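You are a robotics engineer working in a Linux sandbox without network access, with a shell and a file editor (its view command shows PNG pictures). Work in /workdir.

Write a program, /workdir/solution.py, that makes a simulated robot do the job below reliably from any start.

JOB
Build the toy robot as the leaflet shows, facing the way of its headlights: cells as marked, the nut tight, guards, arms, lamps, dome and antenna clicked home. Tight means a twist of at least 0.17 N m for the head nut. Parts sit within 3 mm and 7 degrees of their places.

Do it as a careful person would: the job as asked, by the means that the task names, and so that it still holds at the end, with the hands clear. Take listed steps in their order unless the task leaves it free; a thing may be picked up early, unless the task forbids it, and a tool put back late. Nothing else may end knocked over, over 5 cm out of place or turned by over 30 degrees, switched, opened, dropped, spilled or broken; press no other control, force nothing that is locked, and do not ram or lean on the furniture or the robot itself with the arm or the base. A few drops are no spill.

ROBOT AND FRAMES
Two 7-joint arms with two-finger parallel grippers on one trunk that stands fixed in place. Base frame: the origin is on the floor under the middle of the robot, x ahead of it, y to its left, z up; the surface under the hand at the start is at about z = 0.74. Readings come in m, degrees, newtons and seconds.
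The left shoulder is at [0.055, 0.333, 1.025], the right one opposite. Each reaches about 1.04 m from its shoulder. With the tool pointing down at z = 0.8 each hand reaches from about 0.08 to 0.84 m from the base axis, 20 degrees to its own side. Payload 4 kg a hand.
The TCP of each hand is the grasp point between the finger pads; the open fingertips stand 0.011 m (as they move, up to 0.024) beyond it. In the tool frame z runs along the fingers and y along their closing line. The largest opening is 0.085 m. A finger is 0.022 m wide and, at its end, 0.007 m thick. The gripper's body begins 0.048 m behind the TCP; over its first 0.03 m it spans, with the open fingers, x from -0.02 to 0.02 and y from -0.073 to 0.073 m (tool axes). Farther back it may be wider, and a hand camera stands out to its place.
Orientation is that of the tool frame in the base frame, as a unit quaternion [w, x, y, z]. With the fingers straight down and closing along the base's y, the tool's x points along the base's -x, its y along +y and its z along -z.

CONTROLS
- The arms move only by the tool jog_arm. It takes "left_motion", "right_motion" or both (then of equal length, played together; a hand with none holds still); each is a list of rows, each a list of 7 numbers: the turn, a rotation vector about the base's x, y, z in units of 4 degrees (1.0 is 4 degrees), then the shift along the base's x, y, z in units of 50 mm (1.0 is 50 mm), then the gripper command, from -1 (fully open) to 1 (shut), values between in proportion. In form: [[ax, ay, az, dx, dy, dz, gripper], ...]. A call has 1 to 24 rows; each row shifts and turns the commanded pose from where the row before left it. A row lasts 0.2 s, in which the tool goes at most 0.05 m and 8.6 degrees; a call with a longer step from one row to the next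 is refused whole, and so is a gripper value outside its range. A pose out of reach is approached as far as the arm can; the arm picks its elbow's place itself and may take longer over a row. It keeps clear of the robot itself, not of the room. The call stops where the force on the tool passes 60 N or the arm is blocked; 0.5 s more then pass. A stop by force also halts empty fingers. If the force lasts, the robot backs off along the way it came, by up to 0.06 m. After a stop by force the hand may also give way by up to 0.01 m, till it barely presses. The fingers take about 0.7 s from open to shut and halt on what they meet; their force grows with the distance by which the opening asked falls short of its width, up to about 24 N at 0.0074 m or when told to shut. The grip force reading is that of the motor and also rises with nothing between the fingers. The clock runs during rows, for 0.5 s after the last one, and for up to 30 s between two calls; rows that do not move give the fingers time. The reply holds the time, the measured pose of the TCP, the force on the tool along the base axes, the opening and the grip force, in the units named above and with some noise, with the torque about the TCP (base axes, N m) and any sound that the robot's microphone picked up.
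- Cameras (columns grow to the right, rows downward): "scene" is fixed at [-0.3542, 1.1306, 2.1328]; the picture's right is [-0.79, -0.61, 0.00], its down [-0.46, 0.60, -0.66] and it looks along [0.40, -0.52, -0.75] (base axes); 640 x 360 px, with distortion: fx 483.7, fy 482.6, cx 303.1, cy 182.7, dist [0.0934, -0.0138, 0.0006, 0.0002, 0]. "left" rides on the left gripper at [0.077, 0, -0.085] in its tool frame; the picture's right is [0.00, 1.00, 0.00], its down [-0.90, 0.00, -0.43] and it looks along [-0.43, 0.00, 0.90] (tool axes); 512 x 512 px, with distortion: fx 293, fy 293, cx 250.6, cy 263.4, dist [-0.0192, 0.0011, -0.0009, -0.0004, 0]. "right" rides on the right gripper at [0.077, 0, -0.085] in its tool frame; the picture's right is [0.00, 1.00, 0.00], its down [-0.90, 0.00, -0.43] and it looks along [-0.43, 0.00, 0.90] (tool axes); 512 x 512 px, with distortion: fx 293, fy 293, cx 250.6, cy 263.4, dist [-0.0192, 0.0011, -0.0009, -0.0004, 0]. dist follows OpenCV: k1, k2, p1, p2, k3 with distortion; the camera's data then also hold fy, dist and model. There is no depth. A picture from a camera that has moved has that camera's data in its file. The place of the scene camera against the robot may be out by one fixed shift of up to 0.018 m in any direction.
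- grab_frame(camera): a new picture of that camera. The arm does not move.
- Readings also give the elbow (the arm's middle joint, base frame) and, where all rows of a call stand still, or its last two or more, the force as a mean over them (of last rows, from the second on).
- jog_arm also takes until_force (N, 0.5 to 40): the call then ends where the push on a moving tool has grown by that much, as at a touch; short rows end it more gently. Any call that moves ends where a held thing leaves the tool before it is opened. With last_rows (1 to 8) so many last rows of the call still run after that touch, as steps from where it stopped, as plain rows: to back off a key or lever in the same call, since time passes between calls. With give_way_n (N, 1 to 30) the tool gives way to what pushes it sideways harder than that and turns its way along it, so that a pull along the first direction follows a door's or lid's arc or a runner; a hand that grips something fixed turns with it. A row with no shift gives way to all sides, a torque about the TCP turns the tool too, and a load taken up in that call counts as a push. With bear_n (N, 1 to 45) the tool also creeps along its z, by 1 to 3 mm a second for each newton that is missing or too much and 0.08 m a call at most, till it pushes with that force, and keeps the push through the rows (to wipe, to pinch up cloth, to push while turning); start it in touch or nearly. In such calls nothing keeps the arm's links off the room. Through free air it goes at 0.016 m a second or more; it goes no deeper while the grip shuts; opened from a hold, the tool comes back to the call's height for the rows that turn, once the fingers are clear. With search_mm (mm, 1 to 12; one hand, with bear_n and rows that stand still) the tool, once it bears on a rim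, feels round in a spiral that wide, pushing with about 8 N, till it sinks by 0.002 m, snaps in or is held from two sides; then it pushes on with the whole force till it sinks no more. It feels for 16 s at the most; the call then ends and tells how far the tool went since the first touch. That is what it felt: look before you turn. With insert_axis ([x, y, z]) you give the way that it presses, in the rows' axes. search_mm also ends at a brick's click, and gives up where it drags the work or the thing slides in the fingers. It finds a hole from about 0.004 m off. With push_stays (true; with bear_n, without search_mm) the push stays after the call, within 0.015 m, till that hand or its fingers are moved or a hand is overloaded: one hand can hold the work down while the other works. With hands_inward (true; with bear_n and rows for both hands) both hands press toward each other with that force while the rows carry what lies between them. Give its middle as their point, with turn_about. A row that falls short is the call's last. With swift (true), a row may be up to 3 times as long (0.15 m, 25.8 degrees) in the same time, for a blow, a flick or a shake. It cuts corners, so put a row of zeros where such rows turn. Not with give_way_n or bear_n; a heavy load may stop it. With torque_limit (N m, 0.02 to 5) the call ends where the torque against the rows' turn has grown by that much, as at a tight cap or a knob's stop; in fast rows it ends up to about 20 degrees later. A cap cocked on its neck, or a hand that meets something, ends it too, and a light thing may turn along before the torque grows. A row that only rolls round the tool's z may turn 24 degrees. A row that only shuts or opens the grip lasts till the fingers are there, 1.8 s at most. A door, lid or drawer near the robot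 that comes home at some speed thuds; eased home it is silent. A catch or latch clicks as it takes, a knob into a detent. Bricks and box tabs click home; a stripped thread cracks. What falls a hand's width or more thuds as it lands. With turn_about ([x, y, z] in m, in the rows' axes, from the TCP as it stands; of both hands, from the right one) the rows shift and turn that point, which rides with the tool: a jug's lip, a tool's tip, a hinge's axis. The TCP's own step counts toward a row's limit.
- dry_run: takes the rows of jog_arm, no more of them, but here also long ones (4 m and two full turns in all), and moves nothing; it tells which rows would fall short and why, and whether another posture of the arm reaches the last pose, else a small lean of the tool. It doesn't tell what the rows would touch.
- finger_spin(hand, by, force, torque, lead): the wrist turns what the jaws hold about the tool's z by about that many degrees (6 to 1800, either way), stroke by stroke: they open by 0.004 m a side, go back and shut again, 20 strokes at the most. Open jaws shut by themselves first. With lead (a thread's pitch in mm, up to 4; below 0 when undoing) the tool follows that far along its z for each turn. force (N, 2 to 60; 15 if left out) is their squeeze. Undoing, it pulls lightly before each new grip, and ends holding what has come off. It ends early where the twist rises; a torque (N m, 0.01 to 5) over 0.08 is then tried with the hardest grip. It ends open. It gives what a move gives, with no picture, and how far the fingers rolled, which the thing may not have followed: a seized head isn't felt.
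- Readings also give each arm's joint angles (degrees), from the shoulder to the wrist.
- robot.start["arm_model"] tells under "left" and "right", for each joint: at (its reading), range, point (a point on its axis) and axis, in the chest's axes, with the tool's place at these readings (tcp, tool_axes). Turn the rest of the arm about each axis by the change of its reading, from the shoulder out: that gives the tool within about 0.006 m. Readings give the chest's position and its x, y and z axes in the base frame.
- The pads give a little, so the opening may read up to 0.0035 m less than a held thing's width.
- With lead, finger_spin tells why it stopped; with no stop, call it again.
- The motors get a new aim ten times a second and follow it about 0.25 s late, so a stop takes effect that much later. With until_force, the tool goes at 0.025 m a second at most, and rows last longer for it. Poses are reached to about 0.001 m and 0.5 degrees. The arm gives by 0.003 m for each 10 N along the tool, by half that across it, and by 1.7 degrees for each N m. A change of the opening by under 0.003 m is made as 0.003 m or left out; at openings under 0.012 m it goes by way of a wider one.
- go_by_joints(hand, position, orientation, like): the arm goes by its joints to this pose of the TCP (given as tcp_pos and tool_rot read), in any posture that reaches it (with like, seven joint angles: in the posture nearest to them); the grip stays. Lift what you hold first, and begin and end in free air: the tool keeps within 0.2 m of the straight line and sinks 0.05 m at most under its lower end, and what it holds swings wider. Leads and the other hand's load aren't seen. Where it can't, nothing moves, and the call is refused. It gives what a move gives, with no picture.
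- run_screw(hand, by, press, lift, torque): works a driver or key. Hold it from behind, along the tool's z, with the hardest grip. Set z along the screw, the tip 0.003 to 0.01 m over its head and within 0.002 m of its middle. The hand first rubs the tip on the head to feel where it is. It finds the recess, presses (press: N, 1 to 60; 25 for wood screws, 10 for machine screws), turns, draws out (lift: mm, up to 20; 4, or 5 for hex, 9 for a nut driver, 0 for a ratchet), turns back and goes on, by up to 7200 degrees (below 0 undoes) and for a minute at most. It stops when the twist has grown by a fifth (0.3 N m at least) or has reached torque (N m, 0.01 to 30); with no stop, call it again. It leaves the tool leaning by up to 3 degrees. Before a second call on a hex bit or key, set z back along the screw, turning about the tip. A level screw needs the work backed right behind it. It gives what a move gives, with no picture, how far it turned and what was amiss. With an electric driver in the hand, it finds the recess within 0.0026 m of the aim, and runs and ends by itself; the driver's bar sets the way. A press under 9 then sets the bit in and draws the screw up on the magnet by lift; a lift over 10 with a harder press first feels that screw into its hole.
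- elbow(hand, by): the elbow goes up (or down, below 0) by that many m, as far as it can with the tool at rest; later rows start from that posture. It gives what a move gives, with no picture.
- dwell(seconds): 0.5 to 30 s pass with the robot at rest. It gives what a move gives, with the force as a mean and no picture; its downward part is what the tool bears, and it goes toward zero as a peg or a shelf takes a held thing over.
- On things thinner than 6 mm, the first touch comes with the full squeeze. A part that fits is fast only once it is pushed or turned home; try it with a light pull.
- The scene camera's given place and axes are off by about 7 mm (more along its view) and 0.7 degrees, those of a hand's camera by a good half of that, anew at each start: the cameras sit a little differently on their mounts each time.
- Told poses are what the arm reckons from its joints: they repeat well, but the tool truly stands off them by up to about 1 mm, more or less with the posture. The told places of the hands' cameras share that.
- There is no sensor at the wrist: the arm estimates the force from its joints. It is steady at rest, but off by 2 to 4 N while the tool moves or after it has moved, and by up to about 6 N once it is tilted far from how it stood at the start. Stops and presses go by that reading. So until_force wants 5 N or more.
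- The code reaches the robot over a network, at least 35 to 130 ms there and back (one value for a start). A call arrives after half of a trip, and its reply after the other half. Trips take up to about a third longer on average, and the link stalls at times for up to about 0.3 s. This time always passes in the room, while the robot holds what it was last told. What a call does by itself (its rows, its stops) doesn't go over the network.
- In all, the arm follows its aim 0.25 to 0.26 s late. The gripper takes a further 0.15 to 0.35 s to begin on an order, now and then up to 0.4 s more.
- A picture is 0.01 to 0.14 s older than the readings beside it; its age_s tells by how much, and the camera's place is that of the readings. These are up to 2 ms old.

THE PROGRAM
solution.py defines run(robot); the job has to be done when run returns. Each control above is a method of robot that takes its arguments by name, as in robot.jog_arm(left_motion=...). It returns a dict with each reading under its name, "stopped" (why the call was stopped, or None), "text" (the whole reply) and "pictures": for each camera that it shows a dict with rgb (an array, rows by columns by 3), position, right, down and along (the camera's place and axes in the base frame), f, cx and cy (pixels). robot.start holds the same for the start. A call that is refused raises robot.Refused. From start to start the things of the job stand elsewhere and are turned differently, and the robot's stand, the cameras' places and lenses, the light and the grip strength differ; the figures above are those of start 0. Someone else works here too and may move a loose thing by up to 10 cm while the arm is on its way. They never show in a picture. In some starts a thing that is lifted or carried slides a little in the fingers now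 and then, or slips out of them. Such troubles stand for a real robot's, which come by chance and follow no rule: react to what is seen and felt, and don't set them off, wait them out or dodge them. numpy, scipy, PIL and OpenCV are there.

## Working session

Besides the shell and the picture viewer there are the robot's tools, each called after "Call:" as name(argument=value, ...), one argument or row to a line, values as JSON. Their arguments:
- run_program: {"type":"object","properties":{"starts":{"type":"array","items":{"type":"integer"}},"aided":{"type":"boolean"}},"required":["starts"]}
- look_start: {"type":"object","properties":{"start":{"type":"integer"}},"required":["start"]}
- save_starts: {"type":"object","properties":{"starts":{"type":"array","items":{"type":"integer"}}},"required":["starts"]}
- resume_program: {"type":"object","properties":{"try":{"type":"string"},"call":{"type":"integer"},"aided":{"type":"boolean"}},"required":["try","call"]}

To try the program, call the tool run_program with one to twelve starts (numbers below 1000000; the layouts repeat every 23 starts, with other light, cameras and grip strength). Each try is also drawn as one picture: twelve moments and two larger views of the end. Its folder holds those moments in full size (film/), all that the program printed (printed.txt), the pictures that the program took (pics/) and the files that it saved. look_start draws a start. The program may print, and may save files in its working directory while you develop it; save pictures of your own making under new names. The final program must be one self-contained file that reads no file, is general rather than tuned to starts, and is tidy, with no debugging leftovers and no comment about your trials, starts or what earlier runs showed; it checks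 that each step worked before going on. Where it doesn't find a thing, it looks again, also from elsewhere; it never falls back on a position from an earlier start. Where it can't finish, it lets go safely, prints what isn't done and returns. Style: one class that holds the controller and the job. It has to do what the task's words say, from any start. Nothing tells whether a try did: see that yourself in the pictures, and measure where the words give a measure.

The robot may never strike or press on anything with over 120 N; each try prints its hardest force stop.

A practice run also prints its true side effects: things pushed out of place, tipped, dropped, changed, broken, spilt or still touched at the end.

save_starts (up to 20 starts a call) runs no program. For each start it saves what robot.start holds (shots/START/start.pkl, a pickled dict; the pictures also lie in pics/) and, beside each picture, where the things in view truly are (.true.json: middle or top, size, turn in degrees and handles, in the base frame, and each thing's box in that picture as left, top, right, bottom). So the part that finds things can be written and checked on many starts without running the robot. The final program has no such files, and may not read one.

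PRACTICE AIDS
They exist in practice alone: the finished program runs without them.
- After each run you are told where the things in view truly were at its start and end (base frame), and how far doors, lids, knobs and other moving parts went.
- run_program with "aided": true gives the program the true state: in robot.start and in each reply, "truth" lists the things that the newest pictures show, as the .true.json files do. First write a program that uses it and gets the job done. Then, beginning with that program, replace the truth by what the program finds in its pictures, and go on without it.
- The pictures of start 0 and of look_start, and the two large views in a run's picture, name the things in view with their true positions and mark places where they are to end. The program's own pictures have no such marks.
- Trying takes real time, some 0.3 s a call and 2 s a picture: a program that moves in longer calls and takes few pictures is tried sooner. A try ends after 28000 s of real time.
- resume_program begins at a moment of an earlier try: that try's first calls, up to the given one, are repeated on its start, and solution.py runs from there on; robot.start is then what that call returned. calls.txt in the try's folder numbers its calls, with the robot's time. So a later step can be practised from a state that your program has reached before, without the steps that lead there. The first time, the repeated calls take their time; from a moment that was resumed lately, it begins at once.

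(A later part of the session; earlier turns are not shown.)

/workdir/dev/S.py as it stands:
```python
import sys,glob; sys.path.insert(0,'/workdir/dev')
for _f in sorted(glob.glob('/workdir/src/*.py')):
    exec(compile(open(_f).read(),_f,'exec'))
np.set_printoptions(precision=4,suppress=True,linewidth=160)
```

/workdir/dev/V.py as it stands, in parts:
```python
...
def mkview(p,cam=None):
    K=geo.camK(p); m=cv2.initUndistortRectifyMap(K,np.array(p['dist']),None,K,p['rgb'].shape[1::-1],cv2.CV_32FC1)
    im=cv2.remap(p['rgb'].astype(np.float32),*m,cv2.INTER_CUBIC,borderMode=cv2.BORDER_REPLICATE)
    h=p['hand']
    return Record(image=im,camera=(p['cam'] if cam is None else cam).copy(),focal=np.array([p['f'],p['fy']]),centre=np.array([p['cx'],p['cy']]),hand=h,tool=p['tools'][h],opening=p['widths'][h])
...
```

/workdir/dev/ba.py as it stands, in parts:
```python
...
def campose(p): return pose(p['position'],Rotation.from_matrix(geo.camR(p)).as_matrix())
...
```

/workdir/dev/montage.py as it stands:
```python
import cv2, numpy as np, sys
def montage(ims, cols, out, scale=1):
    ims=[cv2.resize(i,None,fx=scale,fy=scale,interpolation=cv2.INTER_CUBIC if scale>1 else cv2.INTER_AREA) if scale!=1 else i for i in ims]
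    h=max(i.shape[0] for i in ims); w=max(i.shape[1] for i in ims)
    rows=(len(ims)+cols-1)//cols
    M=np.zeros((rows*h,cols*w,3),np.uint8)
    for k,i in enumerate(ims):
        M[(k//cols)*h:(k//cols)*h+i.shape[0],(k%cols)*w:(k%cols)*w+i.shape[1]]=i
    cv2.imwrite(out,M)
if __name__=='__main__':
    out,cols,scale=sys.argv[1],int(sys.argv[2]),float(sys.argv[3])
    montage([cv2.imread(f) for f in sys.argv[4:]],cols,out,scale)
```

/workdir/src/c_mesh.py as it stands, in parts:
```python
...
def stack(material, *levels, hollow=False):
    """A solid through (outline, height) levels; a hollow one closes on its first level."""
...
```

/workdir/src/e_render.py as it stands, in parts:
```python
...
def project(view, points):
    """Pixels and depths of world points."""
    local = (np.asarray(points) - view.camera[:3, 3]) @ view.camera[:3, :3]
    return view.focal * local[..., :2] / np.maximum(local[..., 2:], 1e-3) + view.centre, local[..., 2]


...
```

View /workdir/view/a.png

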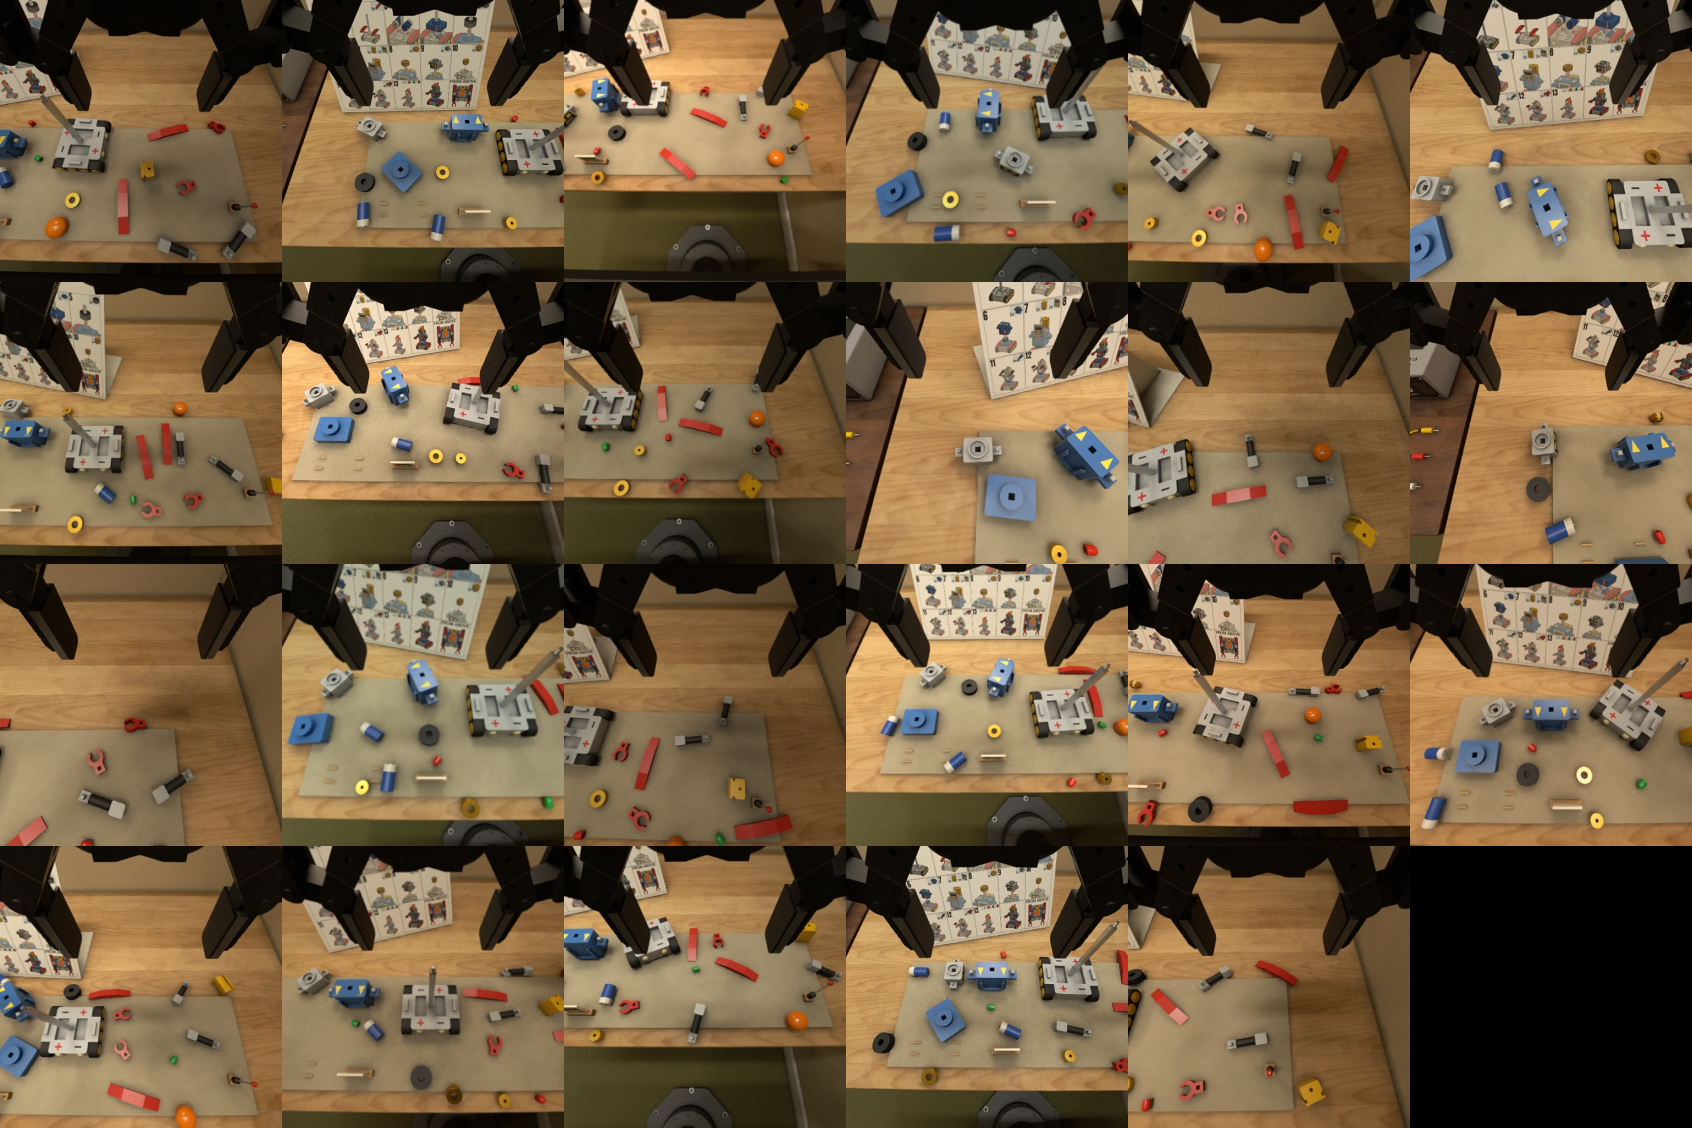

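Call:
run_program(
  starts=[0,2,3,6,7,9,10,11,12,14,16,20],
  aided=true,
)

```text
start 0: the program ran to its end; ended at 53 s after 46 calls; force stops 0; side effects: none; picture: runs/008_start0/film.png
truly, at the start (base frame, m): robot drive base middle [0.458, 0.123, 0.857], turned -3.0 degrees; round cell middle [0.269, 0.569, 0.761], turned 95.0 degrees; round cell middle [0.371, 0.311, 0.761], turned 42.0 degrees; battery cover middle [0.379, 0.505, 0.765], turned -73.0 degrees; waist ring middle [0.483, 0.588, 0.753], turned -32.0 degrees; robot torso middle [0.453, 0.33, 0.782], turned -90.0 degrees; chest panel middle [0.273, 0.3, 0.775], turned -90.0 degrees; robot backpack middle [0.387, -0.044, 0.773], turned -173.0 degrees; neck ring middle [0.321, 0.13, 0.754], turned -93.0 degrees; robot head middle [0.502, 0.464, 0.77], turned -10.0 degrees; robot claw middle [0.522, -0.247, 0.753], turned -46.0 degrees; robot claw middle [0.354, -0.141, 0.754], turned -163.0 degrees; track guard middle [0.312, 0.011, 0.754], turned 94.0 degrees; track guard middle [0.504, -0.106, 0.754], turned -163.0 degrees; head nut middle [0.225, 0.302, 0.749], turned 122.0 degrees; robot arm middle [0.226, -0.108, 0.757], turned -21.0 degrees
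truly, at the end (base frame, m): robot drive base middle [0.458, 0.123, 0.857], turned -3.0 degrees; round cell middle [0.269, 0.569, 0.761], turned 95.0 degrees; round cell middle [0.371, 0.311, 0.761], turned 42.0 degrees; battery cover middle [0.379, 0.505, 0.765], turned -73.0 degrees; waist ring middle [0.483, 0.588, 0.753], turned -32.0 degrees; robot torso middle [0.453, 0.33, 0.782], turned -90.0 degrees; chest panel middle [0.273, 0.3, 0.775], turned -90.0 degrees; robot backpack middle [0.387, -0.044, 0.773], turned -173.0 degrees; neck ring middle [0.321, 0.13, 0.754], turned -93.0 degrees; robot head middle [0.502, 0.464, 0.77], turned -10.0 degrees; robot claw middle [0.522, -0.247, 0.753], turned -46.0 degrees; robot claw middle [0.354, -0.141, 0.754], turned -163.0 degrees; track guard middle [0.312, 0.011, 0.754], turned 94.0 degrees; track guard middle [0.504, -0.106, 0.754], turned -163.0 degrees; head nut middle [0.225, 0.302, 0.749], turned 122.0 degrees; robot arm middle [0.226, -0.108, 0.757], turned -21.0 degrees
35 38.0 ['elbow 54>15 2.4s', 'elbow 13>13 1.0s', 'elbow 14>14 1.1s', 'elbow 22>19 1.2s']

start 2: the program ran to its end; ended at 54 s after 45 calls; force stops 0; side effects: none; picture: runs/008_start2/film.png
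truly, at the start (base frame, m): robot drive base middle [0.631, 0.188, 0.857], turned 90.0 degrees; round cell middle [0.381, 0.584, 0.753], turned -145.0 degrees; round cell middle [0.389, 0.408, 0.761], turned 148.0 degrees; battery cover middle [0.486, 0.534, 0.765], turned 4.0 degrees; waist ring middle [0.509, 0.261, 0.757], turned -166.0 degrees; robot torso middle [0.629, 0.314, 0.782], turned 14.0 degrees; chest panel middle [0.423, 0.3, 0.775], turned -90.0 degrees; robot backpack middle [0.58, -0.281, 0.773], turned -123.0 degrees; neck ring middle [0.381, 0.282, 0.752], turned 142.0 degrees; robot head middle [0.562, 0.443, 0.77], turned -23.0 degrees; robot claw middle [0.518, -0.177, 0.754], turned 70.0 degrees; robot claw middle [0.671, 0.002, 0.753], turned -104.0 degrees; track guard middle [0.42, 0.076, 0.754], turned -38.0 degrees; track guard middle [0.567, -0.01, 0.754], turned 154.0 degrees; head nut middle [0.665, 0.429, 0.757], turned -81.0 degrees; robot arm middle [0.598, -0.12, 0.759], turned -90.0 degrees
truly, at the end (base frame, m): robot drive base middle [0.631, 0.188, 0.857], turned 90.0 degrees; round cell middle [0.381, 0.584, 0.753], turned -145.0 degrees; round cell middle [0.389, 0.408, 0.761], turned 148.0 degrees; battery cover middle [0.486, 0.534, 0.765], turned 4.0 degrees; waist ring middle [0.509, 0.261, 0.757], turned -166.0 degrees; robot torso middle [0.629, 0.314, 0.782], turned 14.0 degrees; chest panel middle [0.423, 0.3, 0.775], turned -90.0 degrees; robot backpack middle [0.58, -0.281, 0.773], turned -123.0 degrees; neck ring middle [0.381, 0.282, 0.752], turned 142.0 degrees; robot head middle [0.562, 0.443, 0.77], turned -23.0 degrees; robot claw middle [0.518, -0.177, 0.754], turned 70.0 degrees; robot claw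 middle [0.671, 0.002, 0.753], turned -104.0 degrees; track guard middle [0.42, 0.076, 0.754], turned -38.0 degrees; track guard middle [0.567, -0.01, 0.754], turned 154.0 degrees; head nut middle [0.665, 0.429, 0.757], turned -81.0 degrees; robot arm middle [0.598, -0.12, 0.759], turned -90.0 degrees
35 40.5 ['elbow -20>-14 1.2s', 'elbow 18>18 1.0s']

start 3: the program ran to its end; ended at 50 s after 46 calls; force stops 0; side effects: none; picture: runs/008_start3/film.png
truly, at the start (base frame, m): robot drive base middle [0.633, 0.058, 0.857], turned 92.0 degrees; round cell middle [0.369, 0.329, 0.753], turned -86.0 degrees; round cell middle [0.618, 0.363, 0.761], turned -178.0 degrees; battery cover middle [0.445, 0.442, 0.763], turned -60.0 degrees; waist ring middle [0.567, 0.427, 0.755], turned -148.0 degrees; robot torso middle [0.637, 0.248, 0.782], turned 176.0 degrees; chest panel middle [0.423, 0.15, 0.775], turned -90.0 degrees; robot backpack middle [0.588, -0.262, 0.773], turned 104.0 degrees; neck ring middle [0.431, 0.329, 0.754], turned 12.0 degrees; robot head middle [0.51, 0.192, 0.77], turned -117.0 degrees; robot claw middle [0.395, 0.052, 0.754], turned -148.0 degrees; robot claw middle [0.37, -0.197, 0.746], turned -157.0 degrees; track guard middle [0.588, -0.14, 0.754], turned -90.0 degrees; track guard middle [0.588, -0.2, 0.754], turned -90.0 degrees; head nut middle [0.451, -0.043, 0.757], turned 25.0 degrees; robot arm middle [0.692, -0.368, 0.75], turned 100.0 degrees
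truly, at the end (base frame, m): robot drive base middle [0.633, 0.058, 0.857], turned 92.0 degrees; round cell middle [0.369, 0.329, 0.753], turned -86.0 degrees; round cell middle [0.618, 0.363, 0.761], turned -178.0 degrees; battery cover middle [0.445, 0.442, 0.763], turned -60.0 degrees; waist ring middle [0.567, 0.427, 0.755], turned -148.0 degrees; robot torso middle [0.637, 0.248, 0.782], turned 176.0 degrees; chest panel middle [0.423, 0.15, 0.775], turned -90.0 degrees; robot backpack middle [0.588, -0.262, 0.773], turned 104.0 degrees; neck ring middle [0.431, 0.329, 0.754], turned 12.0 degrees; robot head middle [0.51, 0.192, 0.77], turned -117.0 degrees; robot claw middle [0.395, 0.052, 0.754], turned -148.0 degrees; robot claw middle [0.37, -0.197, 0.746], turned -157.0 degrees; track guard middle [0.588, -0.14, 0.754], turned -90.0 degrees; track guard middle [0.588, -0.2, 0.754], turned -90.0 degrees; head nut middle [0.451, -0.043, 0.757], turned 25.0 degrees; robot arm middle [0.692, -0.368, 0.75], turned 100.0 degrees
33 35.5 ['elbow 15>4 1.7s', 'elbow -17>-10 1.4s', 'elbow -15>-15 1.0s', 'elbow -14>-14 0.9s']

start 6: the program ran to its end; ended at 53 s after 44 calls; force stops 0; side effects: none; picture: runs/008_start6/film.png
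truly, at the start (base frame, m): robot drive base middle [0.418, 0.14, 0.857], turned -90.0 degrees; round cell middle [0.421, 0.466, 0.761], turned 173.0 degrees; round cell middle [0.308, 0.108, 0.761], turned 54.0 degrees; battery cover middle [0.441, 0.548, 0.765], turned 72.0 degrees; waist ring middle [0.334, 0.429, 0.757], turned -133.0 degrees; robot torso middle [0.453, 0.33, 0.782], turned -90.0 degrees; chest panel middle [0.273, 0.3, 0.775], turned -90.0 degrees; robot backpack middle [0.322, -0.327, 0.754], turned -8.0 degrees; neck ring middle [0.243, 0.17, 0.754], turned -132.0 degrees; robot head middle [0.538, 0.407, 0.766], turned 83.0 degrees; robot claw middle [0.272, -0.004, 0.754], turned 172.0 degrees; robot claw middle [0.293, -0.107, 0.754], turned -160.0 degrees; track guard middle [0.401, 0.012, 0.754], turned 103.0 degrees; track guard middle [0.438, -0.05, 0.754], turned -90.0 degrees; head nut middle [0.537, 0.248, 0.749], turned 115.0 degrees; robot arm middle [0.42, -0.086, 0.759], turned -90.0 degrees
truly, at the end (base frame, m): robot drive base middle [0.418, 0.14, 0.857], turned -90.0 degrees; round cell middle [0.421, 0.466, 0.761], turned 173.0 degrees; round cell middle [0.308, 0.108, 0.761], turned 54.0 degrees; battery cover middle [0.441, 0.548, 0.765], turned 72.0 degrees; waist ring middle [0.334, 0.429, 0.757], turned -133.0 degrees; robot torso middle [0.453, 0.33, 0.782], turned -90.0 degrees; chest panel middle [0.273, 0.3, 0.775], turned -90.0 degrees; robot backpack middle [0.322, -0.327, 0.754], turned -8.0 degrees; neck ring middle [0.243, 0.17, 0.754], turned -132.0 degrees; robot head middle [0.538, 0.407, 0.766], turned 83.0 degrees; robot claw middle [0.272, -0.004, 0.754], turned 172.0 degrees; robot claw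 middle [0.293, -0.107, 0.754], turned -160.0 degrees; track guard middle [0.401, 0.012, 0.754], turned 103.0 degrees; track guard middle [0.438, -0.05, 0.754], turned -90.0 degrees; head nut middle [0.537, 0.248, 0.749], turned 115.0 degrees; robot arm middle [0.42, -0.086, 0.759], turned -90.0 degrees
33 37.9 ['elbow 14>5 1.8s']

start 7: the program ran to its end; ended at 52 s after 47 calls; force stops 0; side effects: none; picture: runs/008_start7/film.png
truly, at the start (base frame, m): robot drive base middle [0.581, 0.024, 0.857], turned 76.0 degrees; round cell middle [0.487, 0.561, 0.753], turned 158.0 degrees; round cell middle [0.475, 0.211, 0.761], turned 75.0 degrees; battery cover middle [0.513, 0.39, 0.765], turned -90.0 degrees; waist ring middle [0.586, 0.342, 0.757], turned 3.0 degrees; robot torso middle [0.637, 0.237, 0.782], turned -153.0 degrees; chest panel middle [0.423, 0.2, 0.775], turned -90.0 degrees; robot backpack middle [0.656, -0.429, 0.758], turned 64.0 degrees; neck ring middle [0.446, 0.126, 0.754], turned -126.0 degrees; robot head middle [0.613, 0.454, 0.77], turned 127.0 degrees; robot claw middle [0.413, -0.058, 0.754], turned 155.0 degrees; robot claw middle [0.482, -0.278, 0.754], turned 68.0 degrees; track guard middle [0.686, -0.012, 0.746], turned 0.0 degrees; track guard middle [0.396, -0.349, 0.754], turned 179.0 degrees; head nut middle [0.44, 0.067, 0.757], turned -104.0 degrees; robot arm middle [0.407, -0.13, 0.759], turned -95.0 degrees
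truly, at the end (base frame, m): robot drive base middle [0.581, 0.024, 0.857], turned 76.0 degrees; round cell middle [0.487, 0.561, 0.753], turned 158.0 degrees; round cell middle [0.475, 0.211, 0.761], turned 75.0 degrees; battery cover middle [0.513, 0.39, 0.765], turned -90.0 degrees; waist ring middle [0.586, 0.342, 0.757], turned 3.0 degrees; robot torso middle [0.637, 0.237, 0.782], turned -153.0 degrees; chest panel middle [0.423, 0.2, 0.775], turned -90.0 degrees; robot backpack middle [0.656, -0.429, 0.758], turned 64.0 degrees; neck ring middle [0.446, 0.126, 0.754], turned -126.0 degrees; robot head middle [0.613, 0.454, 0.77], turned 127.0 degrees; robot claw middle [0.413, -0.058, 0.754], turned 155.0 degrees; robot claw middle [0.482, -0.278, 0.754], turned 68.0 degrees; track guard middle [0.686, -0.012, 0.746], turned 0.0 degrees; track guard middle [0.396, -0.349, 0.754], turned 179.0 degrees; head nut middle [0.44, 0.067, 0.757], turned -104.0 degrees; robot arm middle [0.407, -0.13, 0.759], turned -95.0 degrees
33 37.8 ['elbow 16>7 1.6s', 'elbow -19>-13 1.5s', 'elbow -14>-14 1.0s', 'elbow -23>-23 1.0s', 'elbow -19>-13 1.3s']

start 9: the program ran to its end; ended at 59 s after 47 calls; force stops 0; side effects: none; picture: runs/008_start9/film.png
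truly, at the start (base frame, m): robot drive base middle [0.519, 0.162, 0.857], turned 71.0 degrees; round cell middle [0.305, 0.588, 0.758], turned 96.0 degrees; round cell middle [0.39, 0.198, 0.761], turned 28.0 degrees; battery cover middle [0.438, 0.509, 0.765], turned -96.0 degrees; waist ring middle [0.278, 0.439, 0.755], turned 137.0 degrees; robot torso middle [0.509, 0.375, 0.782], turned 33.0 degrees; chest panel middle [0.323, 0.3, 0.775], turned -90.0 degrees; robot backpack middle [0.37, -0.009, 0.773], turned -12.0 degrees; neck ring middle [0.278, 0.51, 0.751], turned 55.0 degrees; robot head middle [0.517, 0.568, 0.77], turned 93.0 degrees; robot claw middle [0.341, 0.052, 0.754], turned 28.0 degrees; robot claw middle [0.272, 0.163, 0.751], turned 55.0 degrees; track guard middle [0.356, -0.144, 0.754], turned -175.0 degrees; track guard middle [0.502, -0.038, 0.754], turned -81.0 degrees; head nut middle [0.356, 0.437, 0.757], turned -108.0 degrees; robot arm middle [0.557, -0.203, 0.759], turned -177.0 degrees
truly, at the end (base frame, m): robot drive base middle [0.519, 0.162, 0.857], turned 71.0 degrees; round cell middle [0.305, 0.588, 0.758], turned 96.0 degrees; round cell middle [0.39, 0.198, 0.761], turned 28.0 degrees; battery cover middle [0.438, 0.509, 0.765], turned -96.0 degrees; waist ring middle [0.278, 0.439, 0.755], turned 137.0 degrees; robot torso middle [0.509, 0.375, 0.782], turned 33.0 degrees; chest panel middle [0.323, 0.3, 0.775], turned -90.0 degrees; robot backpack middle [0.37, -0.009, 0.773], turned -12.0 degrees; neck ring middle [0.278, 0.51, 0.751], turned 55.0 degrees; robot head middle [0.517, 0.568, 0.77], turned 93.0 degrees; robot claw middle [0.272, 0.163, 0.751], turned 55.0 degrees; track guard middle [0.356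, -0.144, 0.754], turned -175.0 degrees; track guard middle [0.502, -0.038, 0.754], turned -81.0 degrees; head nut middle [0.356, 0.437, 0.757], turned -108.0 degrees; robot arm middle [0.557, -0.203, 0.759], turned -177.0 degrees; red ear lamp middle [0.359, 0.381, 0.755], turned -5.0 degrees
37 43.4 ['elbow -23>-7 1.7s', 'elbow 19>13 1.4s', 'elbow 14>14 1.1s', 'elbow 25>20 1.3s']

start 10: the program ran to its end; ended at 51 s after 46 calls; force stops 0; side effects: none; picture: runs/008_start10/film.png
truly, at the start (base frame, m): robot drive base middle [0.463, 0.03, 0.857], turned -72.0 degrees; round cell middle [0.344, 0.532, 0.753], turned -21.0 degrees; round cell middle [0.596, 0.202, 0.753], turned -98.0 degrees; battery cover middle [0.342, 0.25, 0.765], turned 119.0 degrees; waist ring middle [0.433, 0.228, 0.757], turned -10.0 degrees; robot torso middle [0.487, 0.356, 0.782], turned -26.0 degrees; chest panel middle [0.273, 0.2, 0.775], turned -90.0 degrees; robot backpack middle [0.359, -0.388, 0.773], turned 47.0 degrees; neck ring middle [0.228, 0.473, 0.751], turned -92.0 degrees; robot head middle [0.443, 0.491, 0.767], turned -78.0 degrees; robot claw middle [0.247, -0.15, 0.754], turned -118.0 degrees; robot claw middle [0.336, -0.237, 0.754], turned -46.0 degrees; track guard middle [0.421, -0.149, 0.754], turned -170.0 degrees; track guard middle [0.261, 0.021, 0.754], turned -115.0 degrees; head nut middle [0.217, 0.131, 0.752], turned 88.0 degrees; robot arm middle [0.52, -0.17, 0.758], turned 103.0 degrees
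truly, at the end (base frame, m): robot drive base middle [0.463, 0.03, 0.857], turned -72.0 degrees; round cell middle [0.344, 0.532, 0.753], turned -21.0 degrees; round cell middle [0.596, 0.202, 0.753], turned -98.0 degrees; battery cover middle [0.342, 0.25, 0.765], turned 119.0 degrees; waist ring middle [0.433, 0.228, 0.757], turned -10.0 degrees; robot torso middle [0.487, 0.356, 0.782], turned -26.0 degrees; chest panel middle [0.273, 0.2, 0.775], turned -90.0 degrees; robot backpack middle [0.359, -0.388, 0.773], turned 47.0 degrees; neck ring middle [0.228, 0.473, 0.751], turned -92.0 degrees; robot head middle [0.443, 0.491, 0.767], turned -78.0 degrees; robot claw middle [0.247, -0.15, 0.754], turned -118.0 degrees; robot claw middle [0.336, -0.237, 0.754], turned -46.0 degrees; track guard middle [0.421, -0.149, 0.754], turned -170.0 degrees; track guard middle [0.261, 0.021, 0.754], turned -115.0 degrees; head nut middle [0.217, 0.131, 0.752], turned 88.0 degrees; robot arm middle [0.52, -0.17, 0.758], turned 103.0 degrees
34 37.1 ['elbow -30>-17 1.7s', 'elbow -14>-14 1.0s', 'elbow -20>-9 1.4s', 'elbow 14>14 0.9s']

start 11: the program ran to its end; ended at 54 s after 46 calls; force stops 0; side effects: none; picture: runs/008_start11/film.png
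truly, at the start (base frame, m): robot drive base middle [0.53, 0.134, 0.857], turned 94.0 degrees; round cell middle [0.362, 0.549, 0.761], turned -69.0 degrees; round cell middle [0.412, 0.183, 0.761], turned -44.0 degrees; battery cover middle [0.284, 0.415, 0.765], turned 91.0 degrees; waist ring middle [0.43, 0.593, 0.749], turned -90.0 degrees; robot torso middle [0.497, 0.387, 0.782], turned 98.0 degrees; chest panel middle [0.324, 0.294, 0.775], turned -90.0 degrees; robot backpack middle [0.529, -0.239, 0.773], turned -120.0 degrees; neck ring middle [0.404, 0.284, 0.754], turned -90.0 degrees; robot head middle [0.52, 0.581, 0.767], turned 3.0 degrees; robot claw middle [0.286, 0.106, 0.753], turned 119.0 degrees; robot claw middle [0.545, -0.095, 0.754], turned -161.0 degrees; track guard middle [0.286, -0.173, 0.753], turned 164.0 degrees; track guard middle [0.354, 0.003, 0.754], turned -178.0 degrees; head nut middle [0.586, 0.313, 0.752], turned -90.0 degrees; robot arm middle [0.423, -0.127, 0.759], turned 169.0 degrees
truly, at the end (base frame, m): robot drive base middle [0.53, 0.134, 0.857], turned 94.0 degrees; round cell middle [0.362, 0.549, 0.761], turned -69.0 degrees; round cell middle [0.412, 0.183, 0.761], turned -44.0 degrees; battery cover middle [0.284, 0.415, 0.765], turned 91.0 degrees; waist ring middle [0.43, 0.593, 0.749], turned -90.0 degrees; robot torso middle [0.497, 0.387, 0.782], turned 98.0 degrees; chest panel middle [0.324, 0.294, 0.775], turned -90.0 degrees; robot backpack middle [0.529, -0.239, 0.773], turned -120.0 degrees; neck ring middle [0.404, 0.284, 0.754], turned -90.0 degrees; robot head middle [0.52, 0.581, 0.767], turned 3.0 degrees; robot claw middle [0.286, 0.106, 0.753], turned 119.0 degrees; robot claw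 middle [0.545, -0.095, 0.754], turned -161.0 degrees; track guard middle [0.286, -0.173, 0.753], turned 164.0 degrees; track guard middle [0.354, 0.003, 0.754], turned -178.0 degrees; head nut middle [0.586, 0.313, 0.752], turned -90.0 degrees; robot arm middle [0.423, -0.127, 0.759], turned 169.0 degrees
34 39.6 ['elbow -18>-11 1.2s', 'elbow 13>13 0.8s', 'elbow 15>4 2.0s']

start 12: the program ran to its end; ended at 56 s after 48 calls; force stops 0; side effects: none; picture: runs/008_start12/film.png
truly, at the start (base frame, m): robot drive base middle [0.416, 0.02, 0.857], turned -89.0 degrees; round cell middle [0.276, 0.416, 0.761], turned -17.0 degrees; round cell middle [0.235, 0.313, 0.761], turned 168.0 degrees; battery cover middle [0.358, 0.369, 0.765], turned -89.0 degrees; waist ring middle [0.298, 0.1, 0.757], turned 140.0 degrees; robot torso middle [0.45, 0.21, 0.782], turned -89.0 degrees; chest panel middle [0.27, 0.178, 0.775], turned -89.0 degrees; neck ring middle [0.323, 0.199, 0.754], turned -66.0 degrees; robot head middle [0.47, 0.407, 0.77], turned -138.0 degrees; robot claw middle [0.452, -0.25, 0.754], turned 119.0 degrees; robot claw middle [0.528, -0.323, 0.751], turned -178.0 degrees; track guard middle [0.313, -0.121, 0.754], turned 42.0 degrees; track guard middle [0.525, 0.021, 0.752], turned -168.0 degrees; head nut middle [0.377, 0.154, 0.757], turned -62.0 degrees; robot arm middle [0.383, -0.267, 0.759], turned 163.0 degrees; red ear lamp middle [0.321, -0.246, 0.755], turned 168.0 degrees
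truly, at the end (base frame, m): robot drive base middle [0.416, 0.02, 0.857], turned -89.0 degrees; round cell middle [0.276, 0.416, 0.761], turned -17.0 degrees; round cell middle [0.235, 0.313, 0.761], turned 168.0 degrees; battery cover middle [0.358, 0.369, 0.765], turned -89.0 degrees; waist ring middle [0.298, 0.1, 0.757], turned 140.0 degrees; robot torso middle [0.45, 0.21, 0.782], turned -89.0 degrees; chest panel middle [0.27, 0.178, 0.775], turned -89.0 degrees; robot backpack middle [0.253, -0.373, 0.773], turned -119.0 degrees; neck ring middle [0.323, 0.199, 0.754], turned -66.0 degrees; robot head middle [0.47, 0.407, 0.77], turned -138.0 degrees; robot claw middle [0.452, -0.25, 0.754], turned 119.0 degrees; robot claw middle [0.528, -0.323, 0.751], turned -178.0 degrees; track guard middle [0.313, -0.121, 0.754], turned 42.0 degrees; track guard middle [0.525, 0.021, 0.752], turned -168.0 degrees; head nut middle [0.377, 0.154, 0.757], turned -62.0 degrees; robot arm middle [0.383, -0.267, 0.759], turned 163.0 degrees
36 42.3 ['elbow 15>15 1.4s', 'elbow 32>13 1.9s', 'elbow -14>-14 0.9s', 'elbow -18>-9 1.4s', 'elbow 16>5 1.5s']

start 14: the program ran to its end; ended at 50 s after 47 calls; force stops 0; side effects: none; picture: runs/008_start14/film.png
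truly, at the start (base frame, m): robot drive base middle [0.458, 0.191, 0.857], turned 175.0 degrees; round cell middle [0.28, 0.586, 0.76], turned -82.0 degrees; round cell middle [0.253, 0.427, 0.761], turned 55.0 degrees; battery cover middle [0.386, 0.521, 0.765], turned 67.0 degrees; waist ring middle [0.373, 0.309, 0.757], turned -178.0 degrees; robot torso middle [0.489, 0.355, 0.782], turned -57.0 degrees; chest panel middle [0.284, 0.309, 0.775], turned -90.0 degrees; robot backpack middle [0.345, -0.191, 0.773], turned 176.0 degrees; neck ring middle [0.32, 0.109, 0.754], turned -149.0 degrees; robot head middle [0.493, 0.529, 0.77], turned -174.0 degrees; robot claw middle [0.286, 0.013, 0.754], turned -29.0 degrees; robot claw middle [0.42, 0.08, 0.754], turned -103.0 degrees; track guard middle [0.271, -0.247, 0.754], turned 10.0 degrees; track guard middle [0.397, 0.013, 0.754], turned -100.0 degrees; head nut middle [0.23, 0.182, 0.752], turned 94.0 degrees; robot arm middle [0.449, -0.093, 0.759], turned 7.0 degrees
truly, at the end (base frame, m): robot drive base middle [0.458, 0.191, 0.857], turned 175.0 degrees; round cell middle [0.28, 0.586, 0.76], turned -82.0 degrees; round cell middle [0.253, 0.427, 0.761], turned 55.0 degrees; battery cover middle [0.386, 0.521, 0.765], turned 67.0 degrees; waist ring middle [0.373, 0.309, 0.757], turned -178.0 degrees; robot torso middle [0.489, 0.355, 0.782], turned -57.0 degrees; chest panel middle [0.284, 0.309, 0.775], turned -90.0 degrees; robot backpack middle [0.345, -0.191, 0.773], turned 176.0 degrees; neck ring middle [0.32, 0.109, 0.754], turned -149.0 degrees; robot head middle [0.493, 0.529, 0.77], turned -174.0 degrees; robot claw middle [0.286, 0.013, 0.754], turned -29.0 degrees; robot claw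 middle [0.42, 0.08, 0.754], turned -103.0 degrees; track guard middle [0.271, -0.247, 0.754], turned 10.0 degrees; track guard middle [0.397, 0.013, 0.754], turned -100.0 degrees; head nut middle [0.23, 0.182, 0.752], turned 94.0 degrees; robot arm middle [0.449, -0.093, 0.759], turned 7.0 degrees
34 36.5 ['elbow 54>12 2.7s', 'elbow -19>-12 1.4s', 'elbow -20>-20 0.9s', 'elbow -19>-11 1.3s', 'elbow 12>12 0.9s']

start 16: the program ran to its end; ended at 52 s after 44 calls; force stops 0; side effects: none; picture: runs/008_start16/film.png
truly, at the start (base frame, m): robot drive base middle [0.443, 0.142, 0.857], turned 165.0 degrees; round cell middle [0.223, 0.572, 0.753], turned 89.0 degrees; round cell middle [0.261, 0.388, 0.761], turned 133.0 degrees; battery cover middle [0.306, 0.509, 0.765], turned -178.0 degrees; waist ring middle [0.232, 0.178, 0.755], turned -19.0 degrees; robot torso middle [0.457, 0.332, 0.782], turned -90.0 degrees; chest panel middle [0.276, 0.302, 0.775], turned -90.0 degrees; robot backpack middle [0.369, -0.208, 0.773], turned 90.0 degrees; neck ring middle [0.308, 0.58, 0.751], turned 179.0 degrees; robot head middle [0.441, 0.541, 0.77], turned 159.0 degrees; robot claw middle [0.223, 0.292, 0.75], turned -107.0 degrees; robot claw middle [0.531, -0.159, 0.751], turned 16.0 degrees; track guard middle [0.352, 0.015, 0.754], turned -65.0 degrees; track guard middle [0.236, -0.085, 0.752], turned 2.0 degrees; head nut middle [0.545, 0.439, 0.752], turned 90.0 degrees; robot arm middle [0.52, -0.069, 0.759], turned 177.0 degrees
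truly, at the end (base frame, m): robot drive base middle [0.443, 0.142, 0.857], turned 165.0 degrees; round cell middle [0.223, 0.572, 0.753], turned 89.0 degrees; round cell middle [0.261, 0.388, 0.761], turned 133.0 degrees; battery cover middle [0.306, 0.509, 0.765], turned -178.0 degrees; waist ring middle [0.232, 0.178, 0.755], turned -19.0 degrees; robot torso middle [0.457, 0.332, 0.782], turned -90.0 degrees; chest panel middle [0.276, 0.302, 0.775], turned -90.0 degrees; robot backpack middle [0.369, -0.208, 0.773], turned 90.0 degrees; neck ring middle [0.308, 0.58, 0.751], turned 179.0 degrees; robot head middle [0.441, 0.541, 0.77], turned 159.0 degrees; robot claw middle [0.223, 0.292, 0.75], turned -107.0 degrees; robot claw middle [0.531, -0.159, 0.751], turned 16.0 degrees; track guard middle [0.352, 0.015, 0.754], turned -65.0 degrees; track guard middle [0.236, -0.085, 0.752], turned 2.0 degrees; head nut middle [0.545, 0.439, 0.752], turned 90.0 degrees; robot arm middle [0.52, -0.069, 0.759], turned 177.0 degrees
34 38.5 ['elbow 15>6 1.7s']

start 20: the program ran to its end; ended at 53 s after 47 calls; force stops 0; side effects: none; picture: runs/008_start20/film.png
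truly, at the start (base frame, m): robot drive base middle [0.673, 0.061, 0.857], turned -66.0 degrees; round cell middle [0.653, 0.369, 0.761], turned 135.0 degrees; round cell middle [0.514, 0.142, 0.761], turned 177.0 degrees; battery cover middle [0.547, 0.444, 0.765], turned -116.0 degrees; waist ring middle [0.545, 0.298, 0.757], turned -60.0 degrees; robot torso middle [0.653, 0.23, 0.782], turned -90.0 degrees; chest panel middle [0.473, 0.2, 0.775], turned -90.0 degrees; robot backpack middle [0.694, -0.376, 0.773], turned -93.0 degrees; neck ring middle [0.432, 0.394, 0.752], turned -153.0 degrees; robot head middle [0.663, 0.448, 0.77], turned 13.0 degrees; robot claw middle [0.487, 0.087, 0.754], turned -168.0 degrees; robot claw middle [0.683, -0.13, 0.754], turned -80.0 degrees; track guard middle [0.677, -0.058, 0.754], turned -91.0 degrees; track guard middle [0.592, -0.177, 0.754], turned 151.0 degrees; head nut middle [0.42, 0.149, 0.749], turned -19.0 degrees; robot arm middle [0.447, -0.075, 0.758], turned -105.0 degrees
truly, at the end (base frame, m): robot drive base middle [0.673, 0.061, 0.857], turned -66.0 degrees; round cell middle [0.653, 0.369, 0.761], turned 135.0 degrees; round cell middle [0.514, 0.142, 0.761], turned 177.0 degrees; battery cover middle [0.547, 0.444, 0.765], turned -116.0 degrees; waist ring middle [0.545, 0.298, 0.757], turned -60.0 degrees; robot torso middle [0.653, 0.23, 0.782], turned -90.0 degrees; robot backpack middle [0.694, -0.376, 0.773], turned -93.0 degrees; neck ring middle [0.432, 0.394, 0.752], turned -153.0 degrees; robot head middle [0.663, 0.448, 0.77], turned 13.0 degrees; robot claw middle [0.487, 0.087, 0.754], turned -168.0 degrees; robot claw middle [0.683, -0.13, 0.754], turned -80.0 degrees;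 track guard middle [0.677, -0.058, 0.754], turned -91.0 degrees; track guard middle [0.592, -0.177, 0.754], turned 151.0 degrees; head nut middle [0.42, 0.149, 0.749], turned -19.0 degrees; robot arm middle [0.447, -0.075, 0.758], turned -105.0 degrees; robot arm middle [0.581, -0.41, 0.757], turned -24.0 degrees
34 37.8 ['elbow 39>18 1.9s', 'elbow -18>-10 1.5s', 'elbow -17>-17 1.0s', 'elbow -15>-15 1.0s', 'elbow 32>19 1.5s']
```

```bash
cd /workdir/dev && python -c "
import pickle
for s in (0,7,20):
    print(s,' '.join('%g:%s'%(d*1000,o) for d,o in pickle.load(open(f'../runs/008_start{s}/probe.pkl','rb'))))
"; cat ortho.py; cat > orth2.py <<'E'
from V import *
from ba import campose
def load(s,run='008'):
    L=pickle.load(open(f'../runs/{run}_start{s}/log.pkl','rb'))
    V=[]
    for p in L:
        v=mkview(p,campose(p)); v.name=p['name']; v.truth=p['truth']; V.append(v)
    return V
def ortho(v,z=0.748,res=0.002):
    X,Y=np.meshgrid(np.arange(.80,.15,-res),np.arange(.75,-.65,-res),indexing='ij')
    uv,d=project(v,np.stack([X,Y,0*X+z],-1)); uv=uv.astype(np.float32)
    return cv2.remap(v.image,uv[...,0],uv[...,1],cv2.INTER_LINEAR),uv
if __name__=='__main__':
    ims=[]
    for s in (0,2,3,9,11,12,14,20):
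        V=load(s); acc=[]
        for v in V:
            im,uv=ortho(v); m=np.ones((512,512),np.float32); m[320:,:190]=0; m[320:,320:]=0; m[440:]=0
            w=cv2.remap(m,uv[...,0],uv[...,1],cv2.INTER_NEAREST); im[w<.5]=np.nan; acc.append(im)
        ims.append(np.nan_to_num(np.nanmedian(acc,0))[...,::-1].clip(0,255).astype(np.uint8))
    montage(ims,2,'../view/a.png')
E
python orth2.py 2>/dev/null
```

```text
0 0:[0. 0. 0.] 0:[0. 0. 0.] 0:[0. 0. 0.] 0:[0. 0. 0.] 0.3:[0. 0. 0.] 0.3:[ 1.   0.  -0.1] 0.3:[0.6 0.1 0.1] 0.3:[0.6 0.1 0. ] -0.3:[0.6 0.1 0. ] -0.3:[0.6 0.  0. ] -0.3:[0.6 0.1 0. ] -0.3:[0.6 0.  0. ] 2:[ 2.3 -0.3  0. ] 0:[ 2.2 -0.3  0.1] -2:[0.2 0.2 0.1] 0:[0.3 0.3 0.2]
7 0:[0. 0. 0.] 0:[0. 0. 0.] 0:[0. 0. 0.] 0:[0. 0. 0.] 0.3:[0. 0. 0.] 0.3:[0. 0. 0.] 0.3:[0.  0.1 0. ] 0.3:[ 1.3 -0.4 -0.1] -0.3:[ 1.3 -0.4 -0.1] -0.3:[ 0.4 -0.1 -0.1] -0.3:[ 0.5  0.  -0.4] -0.3:[-0.6 -0.8 -0.9] 2:[ 2.  -0.2 -0.3] 0:[ 1.9 -0.3 -0.4] -2:[-0.4 -0.6 -0.3] 0:[-0.3 -0.4 -0.3]
20 0:[ 0.   0.  -0.1] 0:[ 0.   0.  -0.1] 0:[ 0.   0.  -0.1] 0:[ 0.   0.  -0.1] 0.3:[ 0.   0.  -0.1] 0.3:[ 1.1 -0.4 -0.2] 0.3:[ 1.1 -0.4 -0.2] 0.3:[ 1.1 -0.4 -0.1] -0.3:[ 1.1 -0.4 -0.2] -0.3:[ 1.1 -0.4 -0.1] -0.3:[ 1.1 -0.4 -0.2] -0.3:[ 0.1 -0.2 -0.2] 2:[ 1.8 -1.  -0.2] 0:[ 1.7 -1.   0. ] -2:[ 0.4 -0.4 -0.2] 0:[ 0.4 -0.4 -0.1]
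from S import *
import pickle,geo
from montage import montage
def fixed(p):
    q=dict(p); C=p['cam']; q.update(position=C[:3,3],right=C[:3,0],down=C[:3,1],along=C[:3,2]); return q
def ortho(p,T,axes,off,ar,br,s=4,step=10,gam=0.7):
    a,b=np.meshgrid(np.arange(ar[0],ar[1],1/s),np.arange(br[1],br[0],-1/s))
    P=np.full(a.shape+(3,),float(off)); P[...,'xyz'.index(axes[0])]=a; P[...,'xyz'.index(axes[1])]=b
    uv=geo.proj(fixed(p),moved(T,P.reshape(-1,3)/1000)).reshape(a.shape+(2,)).astype(np.float32)
    im=cv2.remap(p['rgb'][:,:,::-1].copy(),uv[...,0],uv[...,1],cv2.INTER_CUBIC)
    im=(255*(im/255.)**gam).astype(np.uint8); g=im.copy()
    for x in range(int(np.ceil(ar[0]/step)*step),ar[1],step):
        u=int(round((x-ar[0])*s)); cv2.line(g,(u,0),(u,im.shape[0]),(0,255,0),1); cv2.putText(im,str(x),(u,12),0,0.38,(255,0,255),1)
    for z in range(int(np.ceil(br[0]/step)*step),br[1],step):
        v=int(round((br[1]-z)*s)); cv2.line(g,(0,v),(im.shape[1],v),(0,255,0),1); cv2.putText(im,str(z),(0,v),0,0.38,(255,0,255),1)
    return cv2.addWeighted(im,0.75,g,0.25,0)
def at(x,y,z,yaw): return shift(x,y,z)@turn(2,yaw)
L,L2,MT=pickle.load(open('/workdir/dev/cal1.pkl','rb'))
```

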